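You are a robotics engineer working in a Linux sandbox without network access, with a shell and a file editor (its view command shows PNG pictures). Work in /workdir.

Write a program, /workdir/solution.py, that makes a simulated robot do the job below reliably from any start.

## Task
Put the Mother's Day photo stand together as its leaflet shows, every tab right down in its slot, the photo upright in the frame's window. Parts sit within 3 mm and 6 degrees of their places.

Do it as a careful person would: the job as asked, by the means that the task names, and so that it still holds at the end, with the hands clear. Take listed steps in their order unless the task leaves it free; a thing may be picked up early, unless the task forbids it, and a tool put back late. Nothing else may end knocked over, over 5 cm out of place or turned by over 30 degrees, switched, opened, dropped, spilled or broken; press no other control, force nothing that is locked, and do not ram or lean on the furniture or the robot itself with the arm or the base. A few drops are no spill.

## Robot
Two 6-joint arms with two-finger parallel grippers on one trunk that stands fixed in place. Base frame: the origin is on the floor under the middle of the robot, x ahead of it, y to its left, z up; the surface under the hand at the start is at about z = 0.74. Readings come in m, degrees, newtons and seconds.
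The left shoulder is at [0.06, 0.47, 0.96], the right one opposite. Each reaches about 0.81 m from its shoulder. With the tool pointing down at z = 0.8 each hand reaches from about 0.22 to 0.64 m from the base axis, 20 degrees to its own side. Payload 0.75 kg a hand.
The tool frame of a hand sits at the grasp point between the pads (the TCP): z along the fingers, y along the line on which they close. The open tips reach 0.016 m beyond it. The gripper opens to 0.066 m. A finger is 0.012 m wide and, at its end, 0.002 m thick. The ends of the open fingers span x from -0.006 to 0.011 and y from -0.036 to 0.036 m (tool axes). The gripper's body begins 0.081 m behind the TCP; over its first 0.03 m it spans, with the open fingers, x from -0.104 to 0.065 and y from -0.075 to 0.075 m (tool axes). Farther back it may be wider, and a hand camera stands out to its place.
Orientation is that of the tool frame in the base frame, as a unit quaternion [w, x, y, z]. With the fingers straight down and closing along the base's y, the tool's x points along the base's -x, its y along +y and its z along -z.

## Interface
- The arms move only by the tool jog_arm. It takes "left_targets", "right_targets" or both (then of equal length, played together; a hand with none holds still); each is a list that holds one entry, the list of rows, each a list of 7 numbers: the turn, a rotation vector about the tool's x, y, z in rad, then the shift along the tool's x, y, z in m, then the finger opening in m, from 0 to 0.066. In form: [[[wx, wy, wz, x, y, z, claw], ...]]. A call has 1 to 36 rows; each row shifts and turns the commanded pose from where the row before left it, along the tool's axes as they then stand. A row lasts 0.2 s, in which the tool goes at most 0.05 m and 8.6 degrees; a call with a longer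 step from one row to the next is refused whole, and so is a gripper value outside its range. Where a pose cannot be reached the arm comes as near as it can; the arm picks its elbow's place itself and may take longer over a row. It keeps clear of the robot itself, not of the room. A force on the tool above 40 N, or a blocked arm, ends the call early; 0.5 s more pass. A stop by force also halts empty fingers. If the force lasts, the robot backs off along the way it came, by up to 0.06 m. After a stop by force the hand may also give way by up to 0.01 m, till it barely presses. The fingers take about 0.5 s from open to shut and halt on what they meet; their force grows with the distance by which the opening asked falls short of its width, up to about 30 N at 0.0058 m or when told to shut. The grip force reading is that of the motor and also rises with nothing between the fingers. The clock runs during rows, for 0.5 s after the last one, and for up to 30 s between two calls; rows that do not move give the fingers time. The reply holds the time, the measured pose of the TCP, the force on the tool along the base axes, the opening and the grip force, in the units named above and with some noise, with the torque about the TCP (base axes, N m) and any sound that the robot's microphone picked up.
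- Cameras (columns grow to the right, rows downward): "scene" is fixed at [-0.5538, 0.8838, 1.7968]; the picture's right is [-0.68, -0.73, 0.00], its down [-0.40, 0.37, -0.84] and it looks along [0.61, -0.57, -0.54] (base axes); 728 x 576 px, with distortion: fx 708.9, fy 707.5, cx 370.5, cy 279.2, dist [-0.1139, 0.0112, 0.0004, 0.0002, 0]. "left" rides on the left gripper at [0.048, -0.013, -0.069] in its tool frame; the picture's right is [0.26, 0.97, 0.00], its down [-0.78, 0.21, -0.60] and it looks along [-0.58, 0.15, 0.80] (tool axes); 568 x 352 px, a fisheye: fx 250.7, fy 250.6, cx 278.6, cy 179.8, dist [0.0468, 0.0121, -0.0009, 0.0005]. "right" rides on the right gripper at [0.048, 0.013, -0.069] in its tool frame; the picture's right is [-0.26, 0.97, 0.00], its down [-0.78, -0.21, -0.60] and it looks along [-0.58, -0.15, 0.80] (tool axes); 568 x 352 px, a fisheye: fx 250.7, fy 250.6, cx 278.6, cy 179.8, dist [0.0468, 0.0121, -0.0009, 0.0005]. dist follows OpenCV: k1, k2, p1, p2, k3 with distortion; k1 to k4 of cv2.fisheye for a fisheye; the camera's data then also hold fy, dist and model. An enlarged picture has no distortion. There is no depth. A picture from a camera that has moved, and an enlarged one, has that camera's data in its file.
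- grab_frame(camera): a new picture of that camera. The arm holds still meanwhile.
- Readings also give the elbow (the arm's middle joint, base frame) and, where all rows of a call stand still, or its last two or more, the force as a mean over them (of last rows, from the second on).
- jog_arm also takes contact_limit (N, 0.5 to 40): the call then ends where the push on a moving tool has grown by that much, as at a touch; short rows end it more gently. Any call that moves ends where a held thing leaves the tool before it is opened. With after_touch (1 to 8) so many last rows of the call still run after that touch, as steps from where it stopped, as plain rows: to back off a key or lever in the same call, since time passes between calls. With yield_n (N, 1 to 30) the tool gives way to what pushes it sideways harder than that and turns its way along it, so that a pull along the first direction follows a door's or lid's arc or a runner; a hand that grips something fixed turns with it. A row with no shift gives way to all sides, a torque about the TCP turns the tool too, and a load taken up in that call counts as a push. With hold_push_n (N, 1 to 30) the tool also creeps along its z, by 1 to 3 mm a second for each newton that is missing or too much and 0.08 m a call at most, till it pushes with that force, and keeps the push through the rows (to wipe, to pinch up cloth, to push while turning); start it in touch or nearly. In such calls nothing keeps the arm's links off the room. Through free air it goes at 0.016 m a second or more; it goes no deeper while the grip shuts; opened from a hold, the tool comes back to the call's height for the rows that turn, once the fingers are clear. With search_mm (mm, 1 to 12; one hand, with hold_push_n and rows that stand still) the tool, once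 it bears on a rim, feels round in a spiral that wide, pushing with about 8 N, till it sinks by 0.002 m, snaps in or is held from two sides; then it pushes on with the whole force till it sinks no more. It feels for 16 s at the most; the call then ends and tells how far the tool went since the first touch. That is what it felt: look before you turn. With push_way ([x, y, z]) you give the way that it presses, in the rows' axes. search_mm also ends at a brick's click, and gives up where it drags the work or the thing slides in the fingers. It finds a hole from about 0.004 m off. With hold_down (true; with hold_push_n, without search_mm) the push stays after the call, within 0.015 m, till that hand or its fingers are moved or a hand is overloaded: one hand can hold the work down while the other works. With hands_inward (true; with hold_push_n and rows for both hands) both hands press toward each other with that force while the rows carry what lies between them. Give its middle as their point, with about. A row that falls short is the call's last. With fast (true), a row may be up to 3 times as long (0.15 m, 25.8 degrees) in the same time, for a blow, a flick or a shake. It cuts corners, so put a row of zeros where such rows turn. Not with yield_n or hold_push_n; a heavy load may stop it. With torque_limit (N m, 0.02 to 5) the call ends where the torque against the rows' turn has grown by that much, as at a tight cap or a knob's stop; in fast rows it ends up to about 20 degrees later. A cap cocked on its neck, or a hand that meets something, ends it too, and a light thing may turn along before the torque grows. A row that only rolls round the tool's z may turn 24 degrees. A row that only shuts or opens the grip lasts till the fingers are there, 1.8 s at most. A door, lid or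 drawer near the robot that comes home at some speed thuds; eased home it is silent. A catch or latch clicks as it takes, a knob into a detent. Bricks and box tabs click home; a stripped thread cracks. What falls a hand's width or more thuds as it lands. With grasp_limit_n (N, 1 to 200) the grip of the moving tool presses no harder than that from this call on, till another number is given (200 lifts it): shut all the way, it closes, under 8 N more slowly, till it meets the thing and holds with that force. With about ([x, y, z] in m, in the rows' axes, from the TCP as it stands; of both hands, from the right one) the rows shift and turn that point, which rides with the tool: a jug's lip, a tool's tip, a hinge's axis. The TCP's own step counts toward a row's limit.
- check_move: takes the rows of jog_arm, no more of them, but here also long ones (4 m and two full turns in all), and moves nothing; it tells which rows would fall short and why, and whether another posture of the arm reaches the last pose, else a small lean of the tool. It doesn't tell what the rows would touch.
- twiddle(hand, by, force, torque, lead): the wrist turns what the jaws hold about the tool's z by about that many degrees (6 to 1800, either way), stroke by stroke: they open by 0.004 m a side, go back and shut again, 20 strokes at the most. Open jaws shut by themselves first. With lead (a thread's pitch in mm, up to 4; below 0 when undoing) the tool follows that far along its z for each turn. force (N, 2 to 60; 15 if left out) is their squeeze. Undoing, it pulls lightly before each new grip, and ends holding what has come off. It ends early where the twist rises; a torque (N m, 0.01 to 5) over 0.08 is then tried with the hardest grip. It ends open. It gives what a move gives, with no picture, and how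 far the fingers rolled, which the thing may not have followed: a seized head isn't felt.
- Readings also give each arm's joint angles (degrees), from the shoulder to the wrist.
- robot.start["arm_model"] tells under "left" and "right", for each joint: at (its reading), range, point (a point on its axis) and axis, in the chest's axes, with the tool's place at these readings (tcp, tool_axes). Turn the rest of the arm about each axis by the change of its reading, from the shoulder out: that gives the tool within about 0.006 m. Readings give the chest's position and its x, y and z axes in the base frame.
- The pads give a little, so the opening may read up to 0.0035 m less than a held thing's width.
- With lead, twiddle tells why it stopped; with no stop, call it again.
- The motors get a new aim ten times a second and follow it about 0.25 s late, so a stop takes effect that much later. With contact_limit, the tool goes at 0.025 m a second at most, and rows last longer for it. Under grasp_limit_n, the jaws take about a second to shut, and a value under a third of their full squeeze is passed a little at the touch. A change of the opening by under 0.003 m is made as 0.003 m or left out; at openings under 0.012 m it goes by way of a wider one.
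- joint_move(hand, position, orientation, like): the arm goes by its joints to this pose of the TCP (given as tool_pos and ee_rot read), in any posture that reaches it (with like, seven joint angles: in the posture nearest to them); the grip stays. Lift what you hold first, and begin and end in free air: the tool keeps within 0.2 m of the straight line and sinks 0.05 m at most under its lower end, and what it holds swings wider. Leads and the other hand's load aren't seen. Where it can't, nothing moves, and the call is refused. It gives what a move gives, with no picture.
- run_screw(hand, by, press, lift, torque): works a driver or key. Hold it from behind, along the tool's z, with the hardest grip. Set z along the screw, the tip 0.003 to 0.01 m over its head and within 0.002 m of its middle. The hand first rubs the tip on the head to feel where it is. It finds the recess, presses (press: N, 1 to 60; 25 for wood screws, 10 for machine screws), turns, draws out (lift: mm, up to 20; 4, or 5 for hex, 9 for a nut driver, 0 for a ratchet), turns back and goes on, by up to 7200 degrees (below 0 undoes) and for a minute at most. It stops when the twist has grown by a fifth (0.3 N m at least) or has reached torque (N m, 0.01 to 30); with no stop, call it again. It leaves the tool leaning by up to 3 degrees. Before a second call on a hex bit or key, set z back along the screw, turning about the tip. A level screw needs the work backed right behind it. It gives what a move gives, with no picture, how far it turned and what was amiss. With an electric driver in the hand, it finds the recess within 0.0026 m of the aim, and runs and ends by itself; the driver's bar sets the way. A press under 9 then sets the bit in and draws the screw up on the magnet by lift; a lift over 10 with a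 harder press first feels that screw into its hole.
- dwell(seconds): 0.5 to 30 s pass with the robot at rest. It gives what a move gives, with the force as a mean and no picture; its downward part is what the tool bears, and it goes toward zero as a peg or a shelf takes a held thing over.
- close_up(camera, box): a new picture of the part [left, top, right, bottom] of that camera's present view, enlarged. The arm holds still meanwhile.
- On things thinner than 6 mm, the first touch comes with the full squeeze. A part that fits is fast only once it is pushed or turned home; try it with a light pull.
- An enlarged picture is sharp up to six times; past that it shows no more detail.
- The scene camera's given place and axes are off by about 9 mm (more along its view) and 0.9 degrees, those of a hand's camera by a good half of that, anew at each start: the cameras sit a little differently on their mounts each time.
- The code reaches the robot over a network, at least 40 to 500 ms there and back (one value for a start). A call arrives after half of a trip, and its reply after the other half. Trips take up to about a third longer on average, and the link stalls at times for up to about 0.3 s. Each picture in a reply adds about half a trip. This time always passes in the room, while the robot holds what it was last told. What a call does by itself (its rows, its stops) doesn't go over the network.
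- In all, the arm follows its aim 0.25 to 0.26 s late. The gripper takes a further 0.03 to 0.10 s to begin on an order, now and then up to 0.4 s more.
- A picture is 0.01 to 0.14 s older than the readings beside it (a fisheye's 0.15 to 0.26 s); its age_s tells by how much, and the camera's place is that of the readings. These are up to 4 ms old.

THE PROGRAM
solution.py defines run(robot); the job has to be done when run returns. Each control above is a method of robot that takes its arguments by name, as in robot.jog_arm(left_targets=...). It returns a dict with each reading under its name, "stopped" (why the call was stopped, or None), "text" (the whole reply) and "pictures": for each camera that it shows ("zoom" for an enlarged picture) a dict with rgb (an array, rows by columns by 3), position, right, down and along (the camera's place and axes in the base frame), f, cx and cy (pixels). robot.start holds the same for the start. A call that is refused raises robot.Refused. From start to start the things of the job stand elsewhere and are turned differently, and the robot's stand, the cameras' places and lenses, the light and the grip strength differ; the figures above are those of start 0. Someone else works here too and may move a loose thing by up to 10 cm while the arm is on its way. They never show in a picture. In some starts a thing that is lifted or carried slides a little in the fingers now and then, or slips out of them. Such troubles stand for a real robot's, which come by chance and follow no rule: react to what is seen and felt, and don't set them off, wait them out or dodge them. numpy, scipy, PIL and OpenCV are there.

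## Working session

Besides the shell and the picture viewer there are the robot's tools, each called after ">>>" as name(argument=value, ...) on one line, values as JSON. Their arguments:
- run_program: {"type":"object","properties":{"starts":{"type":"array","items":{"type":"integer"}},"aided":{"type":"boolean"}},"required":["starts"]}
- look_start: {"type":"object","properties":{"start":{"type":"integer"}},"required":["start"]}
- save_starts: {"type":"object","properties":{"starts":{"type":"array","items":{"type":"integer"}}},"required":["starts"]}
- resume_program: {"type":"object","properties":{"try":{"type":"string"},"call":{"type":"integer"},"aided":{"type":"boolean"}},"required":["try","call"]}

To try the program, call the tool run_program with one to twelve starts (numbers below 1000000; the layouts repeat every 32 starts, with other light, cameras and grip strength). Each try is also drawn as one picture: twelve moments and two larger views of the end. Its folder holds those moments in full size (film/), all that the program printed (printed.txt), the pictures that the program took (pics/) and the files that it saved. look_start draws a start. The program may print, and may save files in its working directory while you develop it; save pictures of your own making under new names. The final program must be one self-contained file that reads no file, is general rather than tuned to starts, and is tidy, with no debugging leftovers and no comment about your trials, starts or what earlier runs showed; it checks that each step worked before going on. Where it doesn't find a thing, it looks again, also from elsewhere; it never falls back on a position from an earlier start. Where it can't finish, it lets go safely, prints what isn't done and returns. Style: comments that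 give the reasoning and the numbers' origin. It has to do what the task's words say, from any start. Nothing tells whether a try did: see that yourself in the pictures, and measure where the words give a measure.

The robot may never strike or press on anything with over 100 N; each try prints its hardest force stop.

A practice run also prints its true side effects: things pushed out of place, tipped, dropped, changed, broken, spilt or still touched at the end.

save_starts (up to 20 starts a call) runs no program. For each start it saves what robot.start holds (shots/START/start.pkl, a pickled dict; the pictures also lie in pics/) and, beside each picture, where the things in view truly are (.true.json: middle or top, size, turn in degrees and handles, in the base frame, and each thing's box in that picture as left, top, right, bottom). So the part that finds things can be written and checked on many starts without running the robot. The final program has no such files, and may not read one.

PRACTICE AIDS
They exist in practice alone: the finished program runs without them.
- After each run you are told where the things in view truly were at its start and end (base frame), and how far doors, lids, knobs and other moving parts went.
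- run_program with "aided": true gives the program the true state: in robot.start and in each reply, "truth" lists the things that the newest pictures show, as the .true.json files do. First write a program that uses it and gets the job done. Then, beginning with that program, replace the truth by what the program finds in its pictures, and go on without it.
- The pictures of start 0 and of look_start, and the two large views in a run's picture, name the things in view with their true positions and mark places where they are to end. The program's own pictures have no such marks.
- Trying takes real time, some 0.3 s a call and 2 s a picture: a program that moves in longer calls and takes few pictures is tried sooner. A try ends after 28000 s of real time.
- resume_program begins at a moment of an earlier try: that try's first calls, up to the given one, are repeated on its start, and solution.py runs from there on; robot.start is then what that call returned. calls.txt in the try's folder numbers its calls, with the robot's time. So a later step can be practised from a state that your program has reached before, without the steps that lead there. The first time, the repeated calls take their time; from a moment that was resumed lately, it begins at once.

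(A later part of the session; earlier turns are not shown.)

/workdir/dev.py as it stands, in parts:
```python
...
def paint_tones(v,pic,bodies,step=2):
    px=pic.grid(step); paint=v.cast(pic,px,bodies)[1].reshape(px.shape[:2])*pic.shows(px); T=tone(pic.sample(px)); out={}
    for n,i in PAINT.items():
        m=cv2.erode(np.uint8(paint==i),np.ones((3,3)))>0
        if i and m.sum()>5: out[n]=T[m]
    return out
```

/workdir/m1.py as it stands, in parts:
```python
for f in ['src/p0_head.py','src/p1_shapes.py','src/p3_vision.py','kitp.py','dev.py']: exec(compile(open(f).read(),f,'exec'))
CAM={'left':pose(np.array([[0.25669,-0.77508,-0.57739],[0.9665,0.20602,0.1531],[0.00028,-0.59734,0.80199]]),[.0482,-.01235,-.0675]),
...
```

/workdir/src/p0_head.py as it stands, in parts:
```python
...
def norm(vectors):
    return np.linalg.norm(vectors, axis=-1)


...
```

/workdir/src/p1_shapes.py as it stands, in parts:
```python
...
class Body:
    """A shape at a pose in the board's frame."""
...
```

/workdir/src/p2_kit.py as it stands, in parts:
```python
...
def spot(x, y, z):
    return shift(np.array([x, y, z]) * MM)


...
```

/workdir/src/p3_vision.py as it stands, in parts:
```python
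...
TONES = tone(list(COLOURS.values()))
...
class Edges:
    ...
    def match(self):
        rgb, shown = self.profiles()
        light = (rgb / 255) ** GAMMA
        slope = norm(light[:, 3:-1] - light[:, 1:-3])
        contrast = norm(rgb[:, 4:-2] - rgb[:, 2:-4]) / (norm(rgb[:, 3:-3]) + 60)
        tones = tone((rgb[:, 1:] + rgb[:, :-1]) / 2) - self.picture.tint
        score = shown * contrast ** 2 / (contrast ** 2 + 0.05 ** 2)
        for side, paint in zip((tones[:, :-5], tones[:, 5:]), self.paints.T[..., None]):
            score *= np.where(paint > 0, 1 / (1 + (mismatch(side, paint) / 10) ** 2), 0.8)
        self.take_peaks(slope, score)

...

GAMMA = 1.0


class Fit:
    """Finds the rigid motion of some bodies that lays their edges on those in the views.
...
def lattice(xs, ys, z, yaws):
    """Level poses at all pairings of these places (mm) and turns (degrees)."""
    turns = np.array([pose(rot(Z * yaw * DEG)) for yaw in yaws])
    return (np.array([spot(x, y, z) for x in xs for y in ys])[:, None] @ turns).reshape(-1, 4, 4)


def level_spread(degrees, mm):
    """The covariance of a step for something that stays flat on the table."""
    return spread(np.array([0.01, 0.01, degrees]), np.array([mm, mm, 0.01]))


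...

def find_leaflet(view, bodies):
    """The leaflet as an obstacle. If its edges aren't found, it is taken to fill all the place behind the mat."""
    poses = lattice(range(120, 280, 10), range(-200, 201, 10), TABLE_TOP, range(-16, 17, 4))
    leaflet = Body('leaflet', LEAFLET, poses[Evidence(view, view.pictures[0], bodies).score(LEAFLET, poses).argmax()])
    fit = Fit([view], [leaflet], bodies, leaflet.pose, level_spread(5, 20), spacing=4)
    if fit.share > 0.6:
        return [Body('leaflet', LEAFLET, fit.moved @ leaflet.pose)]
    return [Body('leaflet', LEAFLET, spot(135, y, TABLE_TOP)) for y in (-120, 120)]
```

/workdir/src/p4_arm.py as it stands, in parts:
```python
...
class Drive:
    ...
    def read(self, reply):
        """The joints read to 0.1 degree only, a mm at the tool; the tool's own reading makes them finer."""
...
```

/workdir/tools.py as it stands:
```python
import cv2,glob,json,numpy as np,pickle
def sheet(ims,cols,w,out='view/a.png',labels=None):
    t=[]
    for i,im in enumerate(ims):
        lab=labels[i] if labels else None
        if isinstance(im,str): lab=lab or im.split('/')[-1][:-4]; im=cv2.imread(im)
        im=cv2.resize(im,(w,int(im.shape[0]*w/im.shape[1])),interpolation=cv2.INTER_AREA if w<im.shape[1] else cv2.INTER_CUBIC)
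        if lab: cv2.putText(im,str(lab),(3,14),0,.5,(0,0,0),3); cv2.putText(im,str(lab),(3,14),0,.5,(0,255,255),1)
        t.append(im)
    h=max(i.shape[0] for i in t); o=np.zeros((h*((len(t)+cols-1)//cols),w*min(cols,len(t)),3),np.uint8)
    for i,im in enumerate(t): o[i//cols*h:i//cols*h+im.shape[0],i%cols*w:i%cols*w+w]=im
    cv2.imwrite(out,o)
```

```bash
cd /workdir && cat src/p5_plan.py dev.py ld.py t2.py; cat src/exp_lib.py | head -80
```

```text
# ---------------------------------------------------------------- planning

class Leg:
    """One pick and put: the arm, the grip, the socket, and for each end the part's turn and the opening."""

    def __init__(self, arm, grip, socket, turns, openings):
        self.arm, self.grip, self.socket, self.turns, self.openings = arm, grip, socket, turns, openings


class Plan:
    """The cheapest way to bring a part home: directly, or by way of one or two stops at which it is gripped anew,
    since no one grip or arm serves for every pair of places.

    `costs` holds a cost for each place, turn of the part, grip and arm. At first it tells only of reach. The
    slower check for room is made just for the entries of the cheapest way, till that way holds good."""

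    def __init__(self, part, stops, arms, obstacles, obstacles_at_pick=None):
        kind = part.kind
        self.kind, self.arms, self.sockets = kind, arms, [None, part.home, *stops]
        self.obstacles = [obstacles_at_pick or obstacles] + [obstacles] * (len(stops) + 1)
        self.places = np.array([part.pose] + [socket.pose(kind.carry) for socket in self.sockets[1:]])
        self.tools = (self.places[:, None] @ kind.turns)[:, :, None] @ np.array([grip.tool for grip in kind.grips])
        self.rises = np.r_[0.04, kind.carry + 0.03, [0.04] * len(stops)]
        self.costs = np.stack([self.reach_costs(arm) for arm in arms], -1)
        self.openings = {}
        # A further stop costs about as much as an awkward grip, and one in a slot twice that.
        self.tolls = np.array([0, 0] + [3 if stop.host else 1.5 for stop in stops])
        self.direct = obstacles_at_pick is None
        self.best = self.costs.min(1).reshape(len(self.places), -1)
        self.links = np.array([(self.best + row).min(1) for row in self.best])
        while True:
            self.cost, entries = self.cheapest()
            unchecked = [entry for entry in entries if entry not in self.openings]
            if not unchecked:
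                break
            self.check(min(unchecked))
        self.legs = [Leg(arms[put[3]], kind.grips[put[2]], self.sockets[put[0]], kind.turns[[pick[1], put[1]]],
                         (self.openings[pick], self.openings[put])) for pick, put in zip(entries[::2], entries[1::2])]

    def reach_costs(self, arm):
        raised = self.tools.copy()
        raised[..., 2, 3] += self.rises[:, None, None]
        joints = arm.true.joints(np.array([self.tools, raised]))
        room = leeway(joints).min(0)
        outline = np.vstack([apply(body.pose, body.shape.corners) for body in hand_bodies(np.eye(4), 0.02)])
        lowest = (self.tools[..., 2, :3] @ outline.T).min(-1) + self.tools[..., 2, 3]
        cost = (np.exp(-room.clip(0) / (5 * DEG)) + np.exp((30 * DEG - joints[0, ..., 2]) / (18 * DEG))
                + 10 * self.tools[..., 2, 1] ** 2 + np.array([grip.cost for grip in self.kind.grips]) / 2)
        return np.where((room > 0) & (lowest > TABLE_TOP * MM), cost, np.inf)

    def cheapest(self):
        first, last = self.links[0] + self.tolls, self.links[1] + self.tolls
        first[:2] = last[:2] = np.inf
        single, double = first + self.links[1], first[:, None] + self.links + last
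        cost, stops = min((self.links[0, 1] if self.direct else np.inf, ()), (single.min(), (single.argmin(),)),
                          (double.min(), divmod(double.argmin(), len(first))))
        entries = []
        for ends in zip((0, *stops), (*stops, 1)) if np.isfinite(cost) else ():
            grip, arm = divmod(self.best[list(ends)].sum(0).argmin(), len(self.arms))
            entries += [(place, self.costs[place, :, grip, arm].argmin(), grip, arm) for place in ends]
        return cost, entries

    def check(self, entry):
        """Adds the cost of scant room, and chooses the opening that leaves the fingers most on both sides."""
        place, turn, grip, arm = entry
        tool, width, obstacles = self.tools[entry[:3]], self.kind.grips[grip].width, self.obstacles[place]
        part = [Body('part', self.kind.shape, self.places[place] @ self.kind.turns[turn])]
        room, opening = -1, width
        if clearance(hand_bodies(tool, width + 3 * MM), part + obstacles, 0) >= 0:
            room, opening = max((clearance(hand_bodies(tool, opening), obstacles, (opening - width) / 2), opening)
                                for opening in np.minimum(width + np.array([4, 6, 9, 13, 18]) * MM, 0.066))
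        for rise in np.arange(0, self.rises[place], 0.012):
            if room > 0:
                bodies = self.arms[arm].bodies(self.arms[arm].true.joints(shift(Z * rise) @ tool), opening)
                room = clearance(bodies, part + obstacles, room)
        self.openings[entry] = opening
        self.costs[entry] += 2.5 * np.exp(-room / (1.5 * MM)) if room > 0 else np.inf
        self.best[place] = self.costs[place].min(0).ravel()
        self.links[place] = self.links[:, place] = (self.best + self.best[place]).min(1)


def viewpoints(arm, target, distances, heights, random, count=120):
    """Places from which the arm's camera can look at a point, each with the postures that do it. `heights` is
    the range of degrees above the level. The point is kept 12 degrees over the picture's middle, clear of the
    fingers."""
    height, round_about = random.uniform(*heights, count) * DEG, random.uniform(0, 2 * np.pi, count)
    rolls = random.uniform(0, 1, (count, 1)) + np.arange(0, 360, 20) * DEG
    angles = np.stack(np.broadcast_arrays(round_about[:, None], np.pi / 2 + height[:, None], rolls), -1)
    turns = Rotation.from_euler('ZYZ', angles.reshape(-1, 3)).as_matrix().reshape(count, -1, 3, 3)
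    places = target - turns[:, 0, :, 2] * random.uniform(*distances, (count, 1))
    cameras = np.zeros(turns.shape[:2] + (4, 4)) + np.eye(4)
    cameras[..., :3, :3], cameras[..., :3, 3] = turns @ rot(-12 * DEG * X), places[:, None]
    joints = arm.true.joints(cameras @ inv(arm.true.lens))
    usable = leeway(joints) > 4 * DEG
    return [(place, postures[good]) for place, postures, good in zip(places, joints, usable) if good.any()]


def in_sight(place, points, bodies):
    """Which of the points show from a place."""
    return cast(bodies, place, unit(points - place))[0] > norm(points - place) - 2 * MM


def stops_for(part, parts, obstacles):
    """Where a part can be left for a moment: in an empty slot that fits, or in the open on the mat."""
    spare = {STRUT: [slot('dress', 90), slot('dress', -90)],
             LETTER_O: [slot('right')], LETTER_M: [slot('right')]}.get(part.kind, [])
    stops = [stop for stop in spare if all(norm(other.pose[:2, 3] - stop.pose()[:2, 3]) > 0.01 for other in parts)]
    standing = [body for body in obstacles if body.high[2] > (MAT_TOP + 1) * MM]
    points = np.array(list(itertools.product(range(-160, -95, 15), range(-300, 301, 15), [MAT_TOP + 5]))) * MM
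    room = np.min([body.shape.distance(apply(inv(body.pose), points)) for body in standing], 0)
    for _ in range(3):
        index = (room.clip(0, 0.065) - np.abs(points[:, 1]) / 10).argmax()
        if room[index] > norm(part.shape.high - part.shape.low) / 2 + 5 * MM:
            for rest, yaw in itertools.product(part.kind.rests, range(0, 360, 360 if part.kind is HAT else 30)):
                lying = pose(rot(Z * yaw * DEG)) @ rest
                middle = apply(lying, part.kind.middle)
                stops.append(Socket(None, shift([*(points[index] - middle)[:2], MAT_TOP * MM]) @ lying))
        room[norm(points - points[index]) < 0.07] = -1
    return stops
from tools import *
import time,os
np.set_printoptions(precision=2,suppress=True,linewidth=170)
def loadpic(fn):
    j=json.load(open(fn[:-3]+'json')); j['rgb']=cv2.imread(fn)[...,::-1]; return j
def campose(j): return pose(Rotation.from_matrix(np.c_[j['right'],j['down'],j['along']]).as_matrix(),j['position'])
def picgroups(run):
    out=[]
    for fn in sorted(glob.glob(run+'/pics/*.png'),key=lambda f:int(f.split('/')[-1].split('_')[0])):
        if 'scene' in fn or '/000_' in fn: continue
        if 'zoom' in fn: out[-1][1].append(loadpic(fn))
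        else: out.append((fn.split('_')[-1][:-4],[loadpic(fn)]))
    return out
def draw(view,pic,bodies,others=(),fit=None,s=2):
    im=cv2.resize(pic.rgb[...,::-1].astype(np.uint8),None,fx=s,fy=s,interpolation=cv2.INTER_CUBIC)
    if fit is None:
        e=Edges(view,pic,bodies,others,2,3)
        for p in e.start: cv2.circle(im,tuple(((p+.5)*s*16-8).astype(int).tolist()),10,(255,0,255),-1,cv2.LINE_AA,4)
    else:
      for e in fit.edges:
        if e.picture is pic:
            for p,h in zip(e.start+fit.slopes(e)[0][:,None]*e.across,e.hit): cv2.circle(im,tuple(((p+.5)*s*16-8).astype(int).tolist()),12*s,(255,80,0) if h else (0,0,255),-1,cv2.LINE_AA,4)
    return im
def ortho(view,o,u,v,ur,vr,ppm,grid=10,gain=1):
    a,b=np.meshgrid(np.arange(ur[0]*ppm,ur[1]*ppm)/ppm,np.arange(vr[1]*ppm,vr[0]*ppm,-1)/ppm)
    P=apply(inv(view.pose),(np.array(o)+a[...,None]*np.array(u)+b[...,None]*np.array(v))/1000); out=np.zeros(a.shape+(3,),np.uint8)
    for c in view.pictures:
        p=c.project(P); m=c.shows(p,1); out[m]=((c.sample(p)[...,::-1]/255)**(1/gain)*255)[m]
    if grid:
        ov=out.copy()
        for g in range(-1000,1000,grid):
            cv2.line(ov,(int((g-ur[0])*ppm),0),(int((g-ur[0])*ppm),9999),(255,0,255),1); cv2.line(ov,(0,int((vr[1]-g)*ppm)),(9999,int((vr[1]-g)*ppm)),(255,0,255),1)
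        out=cv2.addWeighted(out,.7,ov,.3,0)
        for g in range(-1000,1000,grid):
            for col,w in (((0,0,0),2),((0,255,255),1)):
                cv2.putText(out,str(g),(int((g-ur[0])*ppm)-8,10),0,.35,col,w); cv2.putText(out,str(g),(0,int((vr[1]-g)*ppm)+4),0,.35,col,w)
    return out
def truth(s):
    out={}
    for f in glob.glob(f'/workdir/shots/{s%32}/pics/*.true.json'):
        for t in json.load(open(f))['things']:
            if t['centre'] not in [u['centre'] for u in out.get(t['name'],[])]: out.setdefault(t['name'],[]).append(t)
    return out
def origin(s): return np.array(truth(s)['pocket frame'][0]['centre'])*[1,1,0]-[.085,.265,0]
def startof(s): return pickle.load(open(f'/workdir/shots/{s}/start.pkl','rb'))
class Fake:
    def __init__(s,n): s.start=startof(n)
def truepose(t,kind,O):
    c=np.array(t['centre'])-O; y=t['yaw']*DEG
    if kind in(SHORT_ROSE,TALL_ROSE): R=rot(Z*(y-np.pi/2))@rot(Y*t['tilt']*DEG)
    elif kind is PLANTER: R=rot(Z*(y+np.pi/2))@rot(Y*t['tilt']*DEG*(t['tilt']>60))
    else: R=np.eye(3)
    return pose(R,c-R@kind.middle)
def why(pl,place,n=12):
    """list IK-feasible entries at a place with the limiting pair"""
    pl.rc=getattr(pl,'rc',None) if hasattr(pl,'rc') else np.stack([pl.reach_costs(a) for a in pl.arms],-1); c=pl.rc[place]; out=[]
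    for i in np.argsort(c.ravel())[:n]:
        t,g,a=np.unravel_index(i,c.shape)
        if not np.isfinite(c[t,g,a]): break
        T=pl.tools[place,t,g]; gr=pl.kind.grips[g]; arm=pl.arms[a]; q=arm.true.joints(T)
        m=min((clearance([b],[o]),b.name,o.name) for b in arm.bodies(q,gr.width+.006) for o in pl.obstacles[place]+[Body('part',pl.kind.shape,pl.places[place]@pl.kind.turns[t])])
        out.append(f"  {arm.side[0]} g{g} w{gr.width*1000:.0f} z{T[:3,2]} x{T[:3,0]} c{c[t,g,a]:.1f} {m[0]*1000:.1f} {m[1]}/{m[2]}")
    print('\n'.join(out))
NAMES={'little sun hat':['hat'],'matchbox planter':['planter'],'short paper rose':['left short rose','right short rose'],'tall paper rose':['tall rose']}
def truekit(s):
    P=kit(); by={p.name:p for p in P}; t=truth(s)
    for n,l in NAMES.items():
        for m,u in zip(l,t[n]): by[m].put(truepose(u,by[m].kind,origin(s)))
    return P
def paint_tones(v,pic,bodies,step=2):
    px=pic.grid(step); paint=v.cast(pic,px,bodies)[1].reshape(px.shape[:2])*pic.shows(px); T=tone(pic.sample(px)); out={}
    for n,i in PAINT.items():
        m=cv2.erode(np.uint8(paint==i),np.ones((3,3)))>0
        if i and m.sum()>5: out[n]=T[m]
    return out
import glob
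for f in sorted(glob.glob('/workdir/src/p[0-9]*.py'))+['/workdir/dev.py']: exec(compile(open(f).read(),f,'exec'))
exec(open('ld.py').read())
import sys
NAMES={'little sun hat':['hat'],'matchbox planter':['planter'],'short paper rose':['left short rose','right short rose'],'tall paper rose':['tall rose']}
def desc(p,part):
    out=[]
    for l in p.legs:
        T=l.socket.pose()@l.turns[1]@l.grip.tool; out.append(f"{l.arm.side[0]}{np.degrees(np.arccos(-T[2,2])):.0f}/{l.grip.width*1000:.0f}")
    return f"{part.name.split()[-1][:3]}:{'>'.join(out)}({p.cost:.1f})"
for s in map(int,sys.argv[1:]) if sys.argv[1:] else range(32):
    r=Fake(s); O=origin(s); arms=[Arm(r,h,shift(O)) for h in('left','right')]; P=kit(); by={p.name:p for p in P}; t=truth(s)
    for n,l in NAMES.items():
        for m,u in zip(l,t[n]): by[m].put(truepose(u,by[m].kind,O))
    fixed=BOARD+ROOM+[Body('deck',DECK,shift(-O)),Body('leaflet',LEAFLET,spot(165,0,740))]
    out=[];t0=time.time()
    for p in P:
        ob=fixed+[q for q in P if q is not p]; pl=Plan(p,stops_for(p,P,ob),arms,ob); out.append(desc(pl,p))
        if os.environ.get("W")==p.name:
            for i in map(int,os.environ["PL"].split()): print("place",i); why(pl,i,int(os.environ.get("N",10)))
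        p.put(p.home.pose(p.kind.depth))
    print(s,O[:2]*1000,' '.join(out),f'{time.time()-t0:.0f}s',flush=True)
import numpy as np, pickle, time
from scipy.spatial.transform import Rotation as Rot
def qR(q): return Rot.from_quat([q[1],q[2],q[3],q[0]]).as_matrix()
def Rq(R):
    q=Rot.from_matrix(R).as_quat(); return [float(x) for x in (q[3],q[0],q[1],q[2])]
DOWN=np.diag([-1.,1,-1])
def E(s,a): return Rot.from_euler(s,a,degrees=True).as_matrix()
def pose(R,p):
    T=np.eye(4); T[:3,:3]=R; T[:3,3]=p; return T
class Rec:
    def __init__(s,robot): s.r=robot; s.log=[('start',{},s.strip(robot.start))]; s.start=robot.start; s.Refused=robot.Refused
    def strip(s,r):
        o=dict(r)
        if 'pictures' in o: o['pictures']={k:{a:b for a,b in v.items() if a!='rgb'} for k,v in r['pictures'].items()}
        return o
    def __getattr__(s,n):
        def f(**k):
            r=getattr(s.r,n)(**k); s.log.append((n,k,s.strip(r))); return r
        return f
    def save(s): pickle.dump(s.log,open('log.pkl','wb'))
```

View /workdir/start0/pics/000_scene.png

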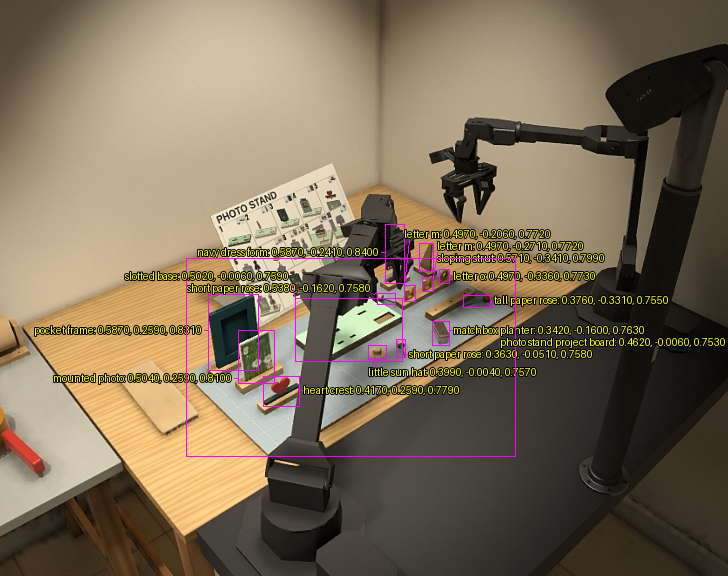

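View /workdir/view/a.png

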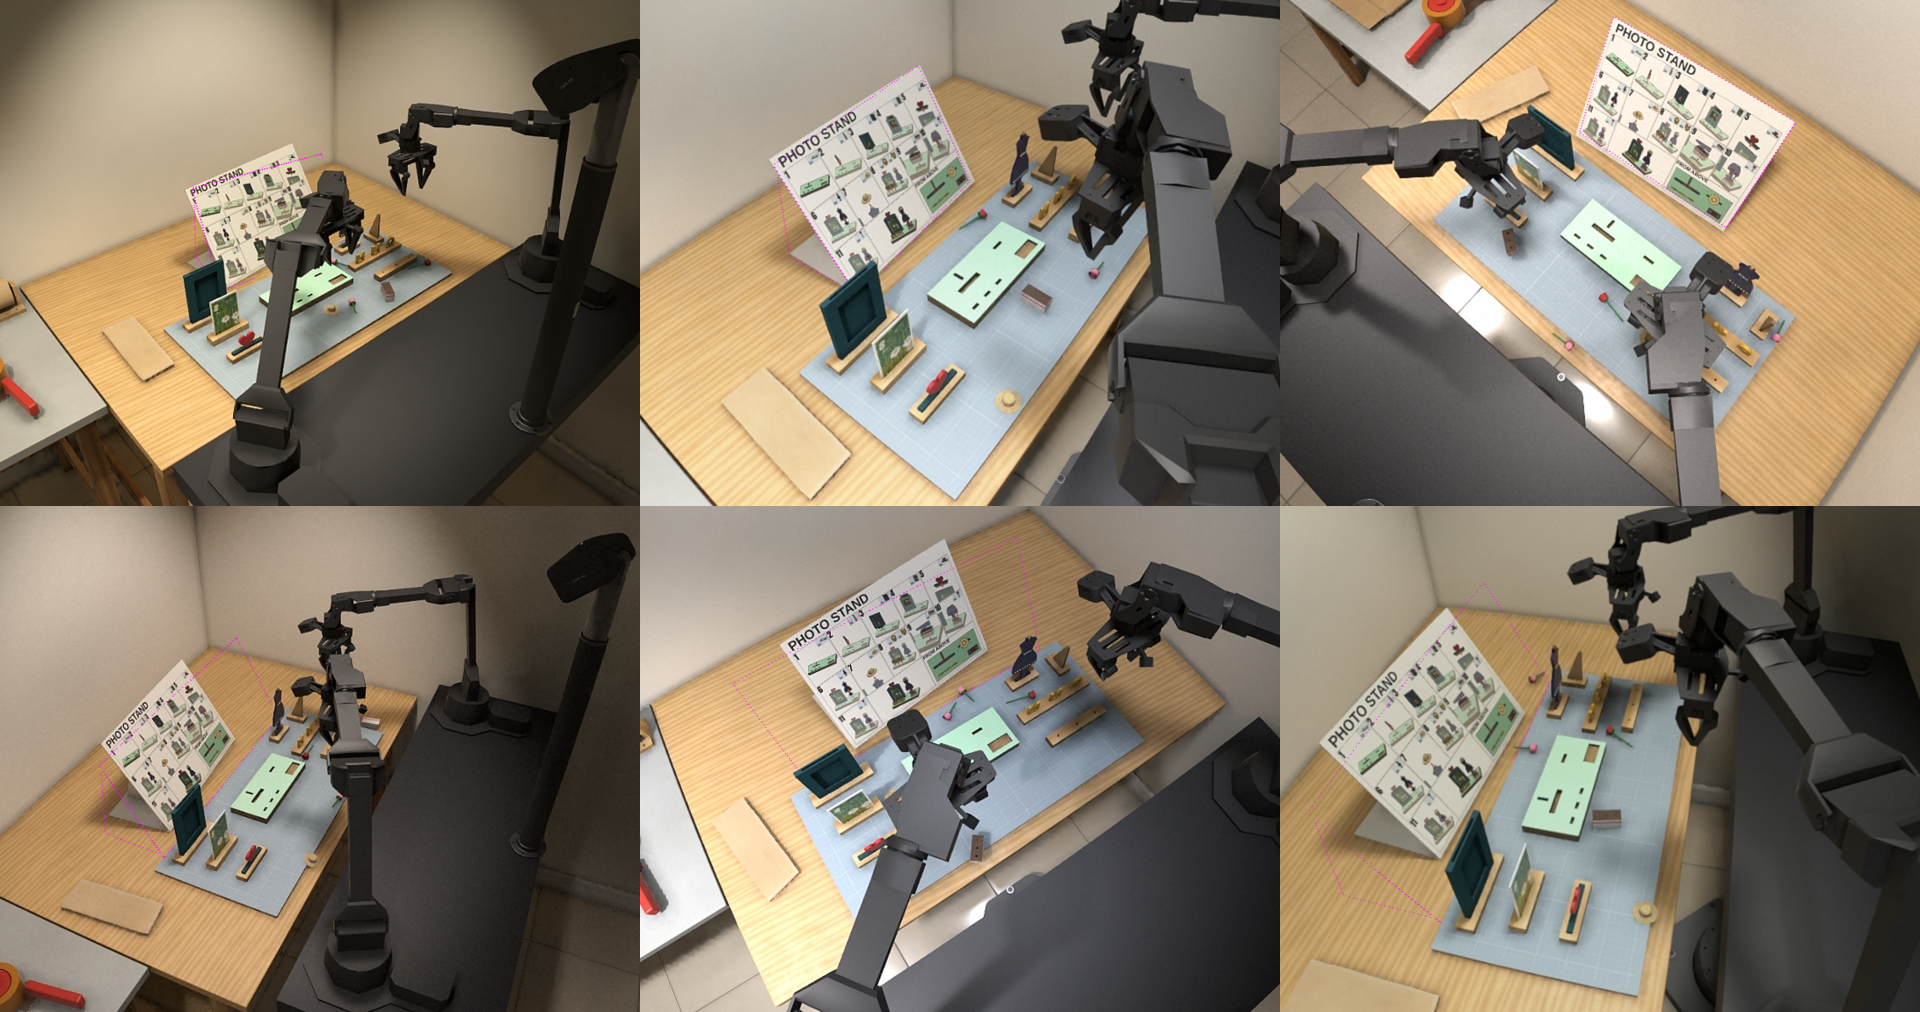

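```bash
cd /workdir && cat t3.py t4.py tools.py; cat shots/0/pics/*scene*.true.json | head -c 2500; cat src/exp2.py
```

```text
exec(open('ld.py').read())
ims=[]
for s in range(32):
    r=Fake(s); O=origin(s); a=[Arm(r,h,np.eye(4)) for h in('left','right')]; j=r.start['pictures']['scene']; t0=time.time(); P=kit()
    v=View([Picture(j)],camera_pose(j),a[0].bodies()+a[1].bodies()+[Body('deck',DECK,np.eye(4))])
    w=find_board(v,P)
    if w is None: print(s,None); continue
    B=v.pose@inv(w.pose); B=pose(rot(rotvec(B)*Z),apply(B,Z*.749)*(1,1,0)); K=BOARD+[p for p in P if p.known]
    L=find_leaflet(w,K+ROOM); l=truth(s).get('photo stand leaflet'); out=[]
    if s<6: ims.append(draw(w,w.pictures[0],L,K+ROOM))
    a=[Arm(r,h,B) for h in('left','right')]
    for x in a:
        u=View([Picture(r.start['pictures'][x.side])],x.true.camera(x.joints),x.bodies()[:4]+a[x is a[0]].bodies()+[Body('deck',DECK,inv(B))]); u.balance(K+ROOM+L)
        f=Fit([u],K,ROOM+L,u.pose,x.true.doubt(x.joints)); out+=[round(f.share,2),f.count]
    print(s,(B[:2,3]-O[:2])/MM,len(L),L[0].pose[:2,3]/MM,(rotvec(L[0].pose)[2]/DEG).round(),l and ((l[0]['centre']-O)[:2]*1000,l[0]['yaw']+90),*out,round(time.time()-t0,1))
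sheet(ims,3,640)
exec(open('ld.py').read())
A=[]
for s in range(32):
    r=Fake(s); O=origin(s); a=[Arm(r,h,shift(O)) for h in('left','right')]; j=r.start['pictures']['scene']; P=truekit(s)
    v=View([Picture(j)],shift(-O)@camera_pose(j),a[0].bodies()+a[1].bodies()+[Body('deck',DECK,shift(-O)),Body('l',Shape(block((140,400),(-330,330),(740,1010),'unknown'),pitch=500),np.eye(4))]); B=BOARD+[p for p in P if p.known]
    v.balance(B+ROOM); f=Fit([v],B,ROOM,v.pose,spread(.8,8),spacing=4); v.pose=inv(f.moved)@v.pose
    t=paint_tones(v,v.pictures[0],BOARD+P+ROOM); A.append(t); m=np.median(t['mat'],0)

def table(A):
    for k in PAINT:
        d=[(t[k]-np.median(t['mat'],0)) for t in A if k in t and 'mat' in t]
        if len(d)>2:
            med=np.array([np.median(x,0) for x in d]); al=np.vstack([x[np.linspace(0,len(x)-1,50).astype(int)] for x in d]); m=np.median(med,0)
            print(f'{k:7}',len(d),m,'between',1.48*np.median(abs(med-m),0),'p10',np.percentile(al,10,0)-m,'p90',np.percentile(al,90,0)-m)
table(A); A=[]; sh=[]
for s in range(32):
    r=Fake(s); O=origin(s); a=[Arm(r,h,shift(O)) for h in('left','right')]; P=truekit(s)
    for x in a:
        j=r.start['pictures'][x.side]
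        v=View([Picture(j)],shift(-O)@camera_pose(j),x.bodies()[:4]+a[x is a[0]].bodies()+[Body('deck',DECK,shift(-O)),Body('l',Shape(block((140,400),(-330,330),(740,1010),'unknown'),pitch=500),np.eye(4))]); B=BOARD+[p for p in P if p.known]
        v.balance(B+ROOM); f=Fit([v],B,ROOM,v.pose,spread(3,7)); v.pose=inv(f.moved)@v.pose; sh.append(round(f.share,2))
        for b in v.robot_parts[:4]: b.put(inv(f.moved)@b.pose)
        if f.share>.6: A.append(paint_tones(v,v.pictures[0],BOARD+P+ROOM))
print(np.array(sh)); table(A); m=np.array([np.median(t['mat'],0) for t in A]); print(m.mean(0),m.std(0))
import cv2,glob,json,numpy as np,pickle
def sheet(ims,cols,w,out='view/a.png',labels=None):
    t=[]
    for i,im in enumerate(ims):
        lab=labels[i] if labels else None
        if isinstance(im,str): lab=lab or im.split('/')[-1][:-4]; im=cv2.imread(im)
        im=cv2.resize(im,(w,int(im.shape[0]*w/im.shape[1])),interpolation=cv2.INTER_AREA if w<im.shape[1] else cv2.INTER_CUBIC)
        if lab: cv2.putText(im,str(lab),(3,14),0,.5,(0,0,0),3); cv2.putText(im,str(lab),(3,14),0,.5,(0,255,255),1)
        t.append(im)
    h=max(i.shape[0] for i in t); o=np.zeros((h*((len(t)+cols-1)//cols),w*min(cols,len(t)),3),np.uint8)
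    for i,im in enumerate(t): o[i//cols*h:i//cols*h+im.shape[0],i%cols*w:i%cols*w+w]=im
    cv2.imwrite(out,o)
{"time_s": 0.0, "things": [{"name": "pocket frame", "centre": [0.587, 0.259, 0.831], "size": [0.113, 0.011, 0.163], "yaw": -90.0, "tilt": 0, "foot_top_z": [0.75, 0.913], "box": [208, 294, 258, 370]}, {"name": "mounted photo", "centre": [0.504, 0.259, 0.81], "size": [0.08, 0.002, 0.122], "yaw": -90.0, "tilt": 2, "foot_top_z": [0.749, 0.871], "box": [238, 330, 274, 383]}, {"name": "heart crest", "centre": [0.417, 0.259, 0.779], "size": [0.09, 0.01, 0.053], "yaw": -90.0, "tilt": 0, "foot_top_z": [0.752, 0.805], "box": [263, 376, 299, 406]}, {"name": "sloping strut", "centre": [0.571, -0.341, 0.799], "size": [0.007, 0.038, 0.098], "yaw": -90.0, "tilt": 0, "foot_top_z": [0.75, 0.848], "box": [419, 243, 433, 271]}, {"name": "navy dress form", "centre": [0.587, -0.241, 0.84], "size": [0.067, 0.007, 0.181], "yaw": -90.0, "tilt": 0, "foot_top_z": [0.75, 0.931], "box": [385, 224, 404, 283]}, {"name": "little sun hat", "centre": [0.399, -0.004, 0.757], "size": [0.043, 0.043, 0.016], "yaw": -91.0, "tilt": 0, "foot_top_z": [0.749, 0.765], "box": [368, 345, 386, 359]}, {"name": "letter m", "centre": [0.497, -0.206, 0.772], "size": [0.032, 0.006, 0.045], "yaw": -90.0, "tilt": 0, "foot_top_z": [0.75, 0.795], "box": [404, 285, 415, 301]}, {"name": "letter o", "centre": [0.497, -0.336, 0.773], "size": [0.032, 0.006, 0.046], "yaw": -90.0, "tilt": 0, "foot_top_z": [0.75, 0.795], "box": [439, 269, 449, 283]}, {"name": "letter m", "centre": [0.497, -0.271, 0.772], "size": [0.032, 0.006, 0.045], "yaw": -90.0, "tilt": 0, "foot_top_z": [0.75, 0.795], "box": [422, 277, 433, 291]}, {"name": "matchbox planter", "centre": [0.342, -0.16, 0.763], "size": [0.054, 0.024, 0.028], "yaw": 150.0, "tilt":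 0, "foot_top_z": [0.749, 0.777], "box": [432, 321, 449, 345]}, {"name": "short paper rose", "centre": [0.538, -0.162, 0.758], "size": [0.021, 0.021, 0.052], "yaw": 113.0, "tilt": 86, "foot_top_z": [0.743, 0.772], "box": [377, 293, 395, 304]}, {"name": "short paper rose", "centre": [0.363, -0.051, 0.758], "size": [0.021, 0.021, 0.052], "yaw": 59.0, "tilt": 86, "foot_top_z": [0.743, 0.772], "box": [396, 339, 405, 357]}, {"name": "tall paper rose", "centre": [0.376, -0.331, 0.755], "size": [0.021, 0.021, 0.074], "yaw": -25.0, "tilt": 83, "foot_top_z": [0.738, 0.773], "box": [463, 295, 490, 307]}, {"name": "photo stand project board", "centre": [0.462, -0.006, 0.753], "size": [0.76, 0.34, 0.027], "yaw": -90.0, "tilt": 0, "foot_top_z": [0.74, 0.767], "box": [186, 258, 515, 456]}, {"name": "slottedCAM={'left':pose(np.array([[0.25669,-0.77508,-0.57739],[0.9665,0.20602,0.1531],[0.00028,-0.59734,0.80199]]),[.0482,-.01235,-.0675]),
'right':pose(np.array([[-0.25682,-0.77505,-0.57736],[0.96646,-0.20603,-0.15331],[-0.00014,-0.59737,0.80197]]),[.04806,.01355,-.0695])}
def boxpts(lo,hi): return np.array(np.meshgrid(*[np.linspace(a,b,max(2,int((b-a)/.015)+1)) for a,b in zip(lo,hi)])).reshape(3,-1).T
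GP=np.vstack([boxpts([-.006,-.005,-.03],[.011,.005,.016]),boxpts([-.02,-.03,-.08],[.02,.03,-.03]),boxpts([-.04,-.06,-.2],[.04,.06,-.07]),boxpts([-.104,-.025,-.14],[0,.025,-.08]),boxpts([.03,-.03,-.1],[.066,.03,-.06])])
class X:
    def __init__(s,robot):
        s.r=Rec(robot); s.o=robot.start; s.q={h:joints(h,s.o) for h in SH}; s.w={h:.066 for h in SH}
        s.T={h:pose(DOWN,np.array(s.o[h+'_tool_pos'])+[0,0,.006]) for h in SH}
        for h in SH:
            s.o=s.r.joint_move(hand=h,position=list(map(float,s.T[h][:3,3])),orientation=Rq(DOWN))
            s.q[h]=min(ik(h,s.T[h]) or [s.q[h]],key=lambda q:abs(q-s.q[h]).sum())
        s.th={}
        for t in robot.start['truth']: s.th.setdefault(t['name'],[]).append(t)
    def c(s,n,i=0): return np.array(s.th[n][i]['centre'])
    def free(s,T,m=.02):
        P=GP@T[:3,:3].T+T[:3,3]
        if P[:,2].min()<.767+m*.5: return False
        for n,l in s.th.items():
            for t in l:
                if 'board' in n or 'rose' in n: continue
                if (abs((P-t['centre'])@E('z',t['yaw']))<np.array(t['size'])/2+m).all(1).any(): return False
        return True
    def rows(s,h,Ts,w=None,**k):
        if w is not None: s.w[h]=w
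        for i in range(0,len(Ts),36):
            rows=[]
            for T in Ts[i:i+36]:
                D=np.linalg.inv(s.T[h])@T; s.T[h]=T
                rows.append([*map(float,Rot.from_matrix(D[:3,:3]).as_rotvec()),*map(float,D[:3,3]),float(s.w[h])])
            s.o=s.r.jog_arm(**{h+'_targets':[rows]},**k)
            if s.o['stopped']: print('STOP',s.o['stopped'])
        s.q[h]=min(ik(h,s.T[h]) or [s.q[h]],key=lambda q:abs(q-joints(h,s.o)).sum())
        return s.o
    def mq(s,h,q,**k):
        n=int(abs(q-s.q[h]).sum()/.07)+1
        return s.rows(h,[fk(h,s.q[h]+(q-s.q[h])*(i+1)/n) for i in range(n)]+[fk(h,q)]*2,**k)
    def ml(s,h,T,v=.02,**k):
        T0=s.T[h]; rv=Rot.from_matrix(T0[:3,:3].T@T[:3,:3]).as_rotvec(); d=T[:3,3]-T0[:3,3]
        n=int(max(np.linalg.norm(d)/v,np.linalg.norm(rv)/.12))+1
        return s.rows(h,[pose(T0[:3,:3]@Rot.from_rotvec(rv*(i+1)/n).as_matrix(),T0[:3,3]+d*(i+1)/n) for i in range(n)]+[T]*2,**k)
    def go(s,h,q):
        def up(q):
            q=q.copy()
            while (GP@fk(h,q)[:3,:3].T+fk(h,q)[:3,3])[:,2].min()<1.02 and q[1]>-.6: q[1]-=.05; 
            return q
        path=lambda a,b: all(s.free(fk(h,a+(b-a)*t),.012) for t in np.linspace(0,1,30))
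        if not path(s.q[h],q):
            rng=np.random.default_rng(0)
            for i in range(400):
                a=s.q[h]+np.r_[0,-rng.uniform(.1,.7),rng.uniform(-.2,.5),0,0,0]; b=q+np.r_[0,-rng.uniform(.1,.7),rng.uniform(-.2,.5),0,0,0]
                if path(s.q[h],a) and path(a,b) and path(b,q): break
            else: print('no path'); return False
            s.mq(h,a); s.mq(h,b)
        s.mq(h,q); return True
    def view(s,h,tgt,off,boxes,name=''):
        tgt=np.array(tgt); c=tgt+off; d=-np.array(off)/np.linalg.norm(off); ray=np.array([0,-np.sin(.38),np.cos(.38)])
        R0=Rot.align_vectors([d],[ray])[0].as_matrix(); best=[]
        for a in np.radians(np.arange(0,360,10)):
            T=pose(Rot.from_rotvec(d*a).as_matrix()@R0,c)@np.linalg.inv(CAM[h]); T[:3,:3]=Rot.from_matrix(T[:3,:3]).as_matrix()
            if s.free(T): best+=[(abs(q[3])+.3*abs(q[5])+abs(q[4]-1.2),q) for q in ik(h,T) if q[4]>.35 and q[2]>.6]
        if not best: print('no view',name); return
        if not s.go(h,min(best,key=lambda b:b[0])[1]): return
        s.r.grab_frame(camera=h); s.r.log[-1][1]['name']=name
        for b in boxes: s.r.close_up(camera=h,box=b)
    def park(s,h): s.go(h,np.radians([-20 if h=='right' else 20,-10,100,0,80,0]))
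```

```bash
cd /workdir && python3 - <<'E'
import re
s=open('src/p3_vision.py').read()
i=s.index('def find_leaflet')
s=s[:i]+'''def find_leaflet(views, bodies):
    """The leaflet as an obstacle. It is sought all along the strip behind the mat; if its edges aren't found,
    it is taken to fill all of that."""
    fits = [Fit(views, [Body('leaflet', LEAFLET, at)], bodies, at, level_spread(5, 18), spacing=5)
            for at in lattice([185], range(-125, 126, 50), TABLE_TOP, (-6, 6))]
    fit = max(fits, key=lambda fit: fit.share)
    places = [fit.moved @ fit.frame] if fit.share > 0.6 else [spot(135, y, TABLE_TOP) for y in (-120, 120)]
    return [Body('leaflet', LEAFLET, at) for at in places]
'''
s=s.replace('''        light = (rgb / 255) ** GAMMA
        slope = norm(light[:, 3:-1] - light[:, 1:-3])''','''        slope = norm(rgb[:, 3:-1] - rgb[:, 1:-3])''').replace('''GAMMA = 1.0


''','')
open('src/p3_vision.py','w').write(s)
s=open('t3.py').read()
s=s.replace("find_leaflet(w,","find_leaflet([w],").replace("if s<6: ims","if len(L)>1: ims").replace("    for x in a:","    for x in a[:0]:").replace("out=[]","t=paint_tones(w,w.pictures[0],K+ROOM+L); out=[np.percentile(t['paper']-w.pictures[0].tint,[50,80],0).ravel()]")
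open('t3.py','w').write(s)
E
OMP_NUM_THREADS=1 python3 t3.py; python3 -c "
exec(open('ld.py').read()); print(TONES[PAINT['paper']])"
```

```text
0 [ -6.43 -14.38] 1 [205.13 -60.58] 7.0 None [ 5.36  0.02 -0.07  5.4   0.02 -0.06] 1.6
1 [ 14.67 -14.88] 1 [191.88 -13.14] 4.0 None [ 5.22  0.02 -0.07  5.29  0.03 -0.06] 1.7
2 [3.54 1.5 ] 1 [191.95  65.17] 3.0 (array([274.,  70.]), 3.0) [ 5.4   0.02 -0.08  5.45  0.03 -0.06] 1.6
3 [31.9   8.05] 1 [190.18  44.5 ] 5.0 None [ 5.36  0.02 -0.08  5.42  0.03 -0.07] 1.6
4 [-14.62 -14.96] 1 [193.64  -7.99] 8.0 None [ 5.21  0.03 -0.09  5.33  0.04 -0.08] 1.6
5 [ 17.68 -18.86] 1 [175.56   7.2 ] -3.0 (array([268.,  -1.]), -4.0) [ 5.31  0.02 -0.08  5.37  0.03 -0.07] 1.7
6 [14.76 11.42] 1 [192.39  39.82] -6.0 (array([272.,  33.]), -7.0) [ 5.31  0.03 -0.08  5.37  0.03 -0.07] 1.5
7 [ 0.15 -4.7 ] 1 [197.94 -34.04] -9.0 None [ 5.33  0.03 -0.08  5.38  0.03 -0.07] 1.6
8 [-22.72  -3.16] 1 [169.78 -24.26] 0.0 (array([257., -26.]), -2.0) [ 5.32  0.02 -0.07  5.35  0.03 -0.06] 1.6
9 [-12.03 -10.64] 1 [170.05  52.24] -3.0 None [ 5.33  0.03 -0.08  5.39  0.04 -0.07] 1.6
10 [41.92 -6.12] 1 [179.57 -60.93] 1.0 (array([273., -63.]), 0.0) [ 5.24  0.03 -0.09  5.32  0.04 -0.08] 1.4
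11 [2.55 0.89] 1 [ 179.87 -105.33] 6.0 (array([271., -98.]), 5.0) [ 5.32  0.03 -0.08  5.38  0.03 -0.07] 1.6
12 [12.28  8.01] 1 [187.41 -80.77] 2.0 None [ 5.31  0.03 -0.07  5.37  0.04 -0.07] 1.5
13 [ 4.33 12.58] 1 [170.87  24.25] 0.0 (array([265.,  21.]), -1.0) [ 5.36  0.03 -0.07  5.4   0.03 -0.06] 1.4
14 [ 3.3  -8.34] 1 [191.84  15.05] -1.0 (array([286.,  16.]), -1.0) [ 5.41  0.02 -0.06  5.47  0.03 -0.05] 1.4
15 [ -5.61 -10.99] 1 [183.5  71.5] 5.0 (array([265.,  78.]), 5.0) [ 5.34  0.01 -0.06  5.38  0.02 -0.05] 1.3
16 [12.68 13.69] 1 [174.34  44.72] 2.0 None [ 5.38  0.03 -0.08  5.43  0.04 -0.07] 1.3
17 [6.97 0.64] 1 [191.85  32.48] -1.0 None [ 5.27  0.03 -0.07  5.36  0.04 -0.06] 1.2
18 [ 13.03 -11.54] 1 [194.7   11.26] -0.0 None [ 5.31  0.02 -0.07  5.36  0.03 -0.06] 1.3
19 [35.72 -4.11] 1 [194.63 -73.07] 3.0 None [ 5.12  0.02 -0.07  5.24  0.03 -0.05] 1.2
20 [  0.57 -35.07] 1 [182.69  30.29] -7.0 (array([275.,  16.]), -7.0) [ 5.27  0.02 -0.08  5.35  0.04 -0.07] 1.2
21 [-4.06  3.92] 1 [154.85  65.72] 1.0 (array([248.,  64.]), 0.0) [ 5.3   0.02 -0.08  5.36  0.04 -0.06] 1.3
22 [ 10.39 -12.69] 1 [190.82  -0.16] 5.0 None [ 5.34  0.01 -0.06  5.37  0.03 -0.04] 1.2
23 [-8.93 14.82] 1 [183.08  43.99] -4.0 (array([265.,  40.]), -4.0) [ 5.34  0.02 -0.07  5.39  0.03 -0.06] 1.2
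24 [ -3.88 -14.8 ] 1 [190.52  -7.42] 3.0 None [ 5.18  0.03 -0.08  5.26  0.04 -0.07] 1.3
25 [ 11.16 -16.06] 1 [188.77 -68.16] -10.0 (array([281., -87.]), -10.0) [ 5.19  0.02 -0.08  5.28  0.03 -0.07] 1.2
26 [-22.67 -10.14] 1 [188.41 -66.55] 0.0 (array([279., -68.]), -1.0) [ 5.24  0.04 -0.08  5.31  0.05 -0.06] 1.1
27 [0.7  3.24] 1 [194.43 -32.63] -4.0 None [ 5.27  0.03 -0.08  5.33  0.03 -0.07] 1.3
28 [-12.82 -24.32] 1 [174.59 -55.83] -0.0 None [ 5.29  0.03 -0.08  5.35  0.04 -0.07] 1.4
29 [-13.81   7.39] 1 [183.51 -90.08] 6.0 None [ 5.3   0.03 -0.08  5.35  0.04 -0.08] 1.3
30 [-12.41 -12.74] 1 [190.99  14.46] 11.0 None [ 5.36  0.   -0.07  5.41  0.02 -0.05] 1.2
31 [-15.87   9.89] 1 [201.05 -16.59] -1.0 None [ 5.3   0.02 -0.08  5.35  0.04 -0.07] 1.3
[ 5.26  0.02 -0.06]Traceback (most recent call last):
  File "/workdir/t3.py", line 16, in <module>
    sheet(ims,3,640)
    ~~~~~^^^^^^^^^^^
  File "/workdir/tools.py", line 10, in sheet
    h=max(i.shape[0] for i in t); o=np.zeros((h*((len(t)+cols-1)//cols),w*min(cols,len(t)),3),np.uint8)
ValueError: max() iterable argument is empty
```

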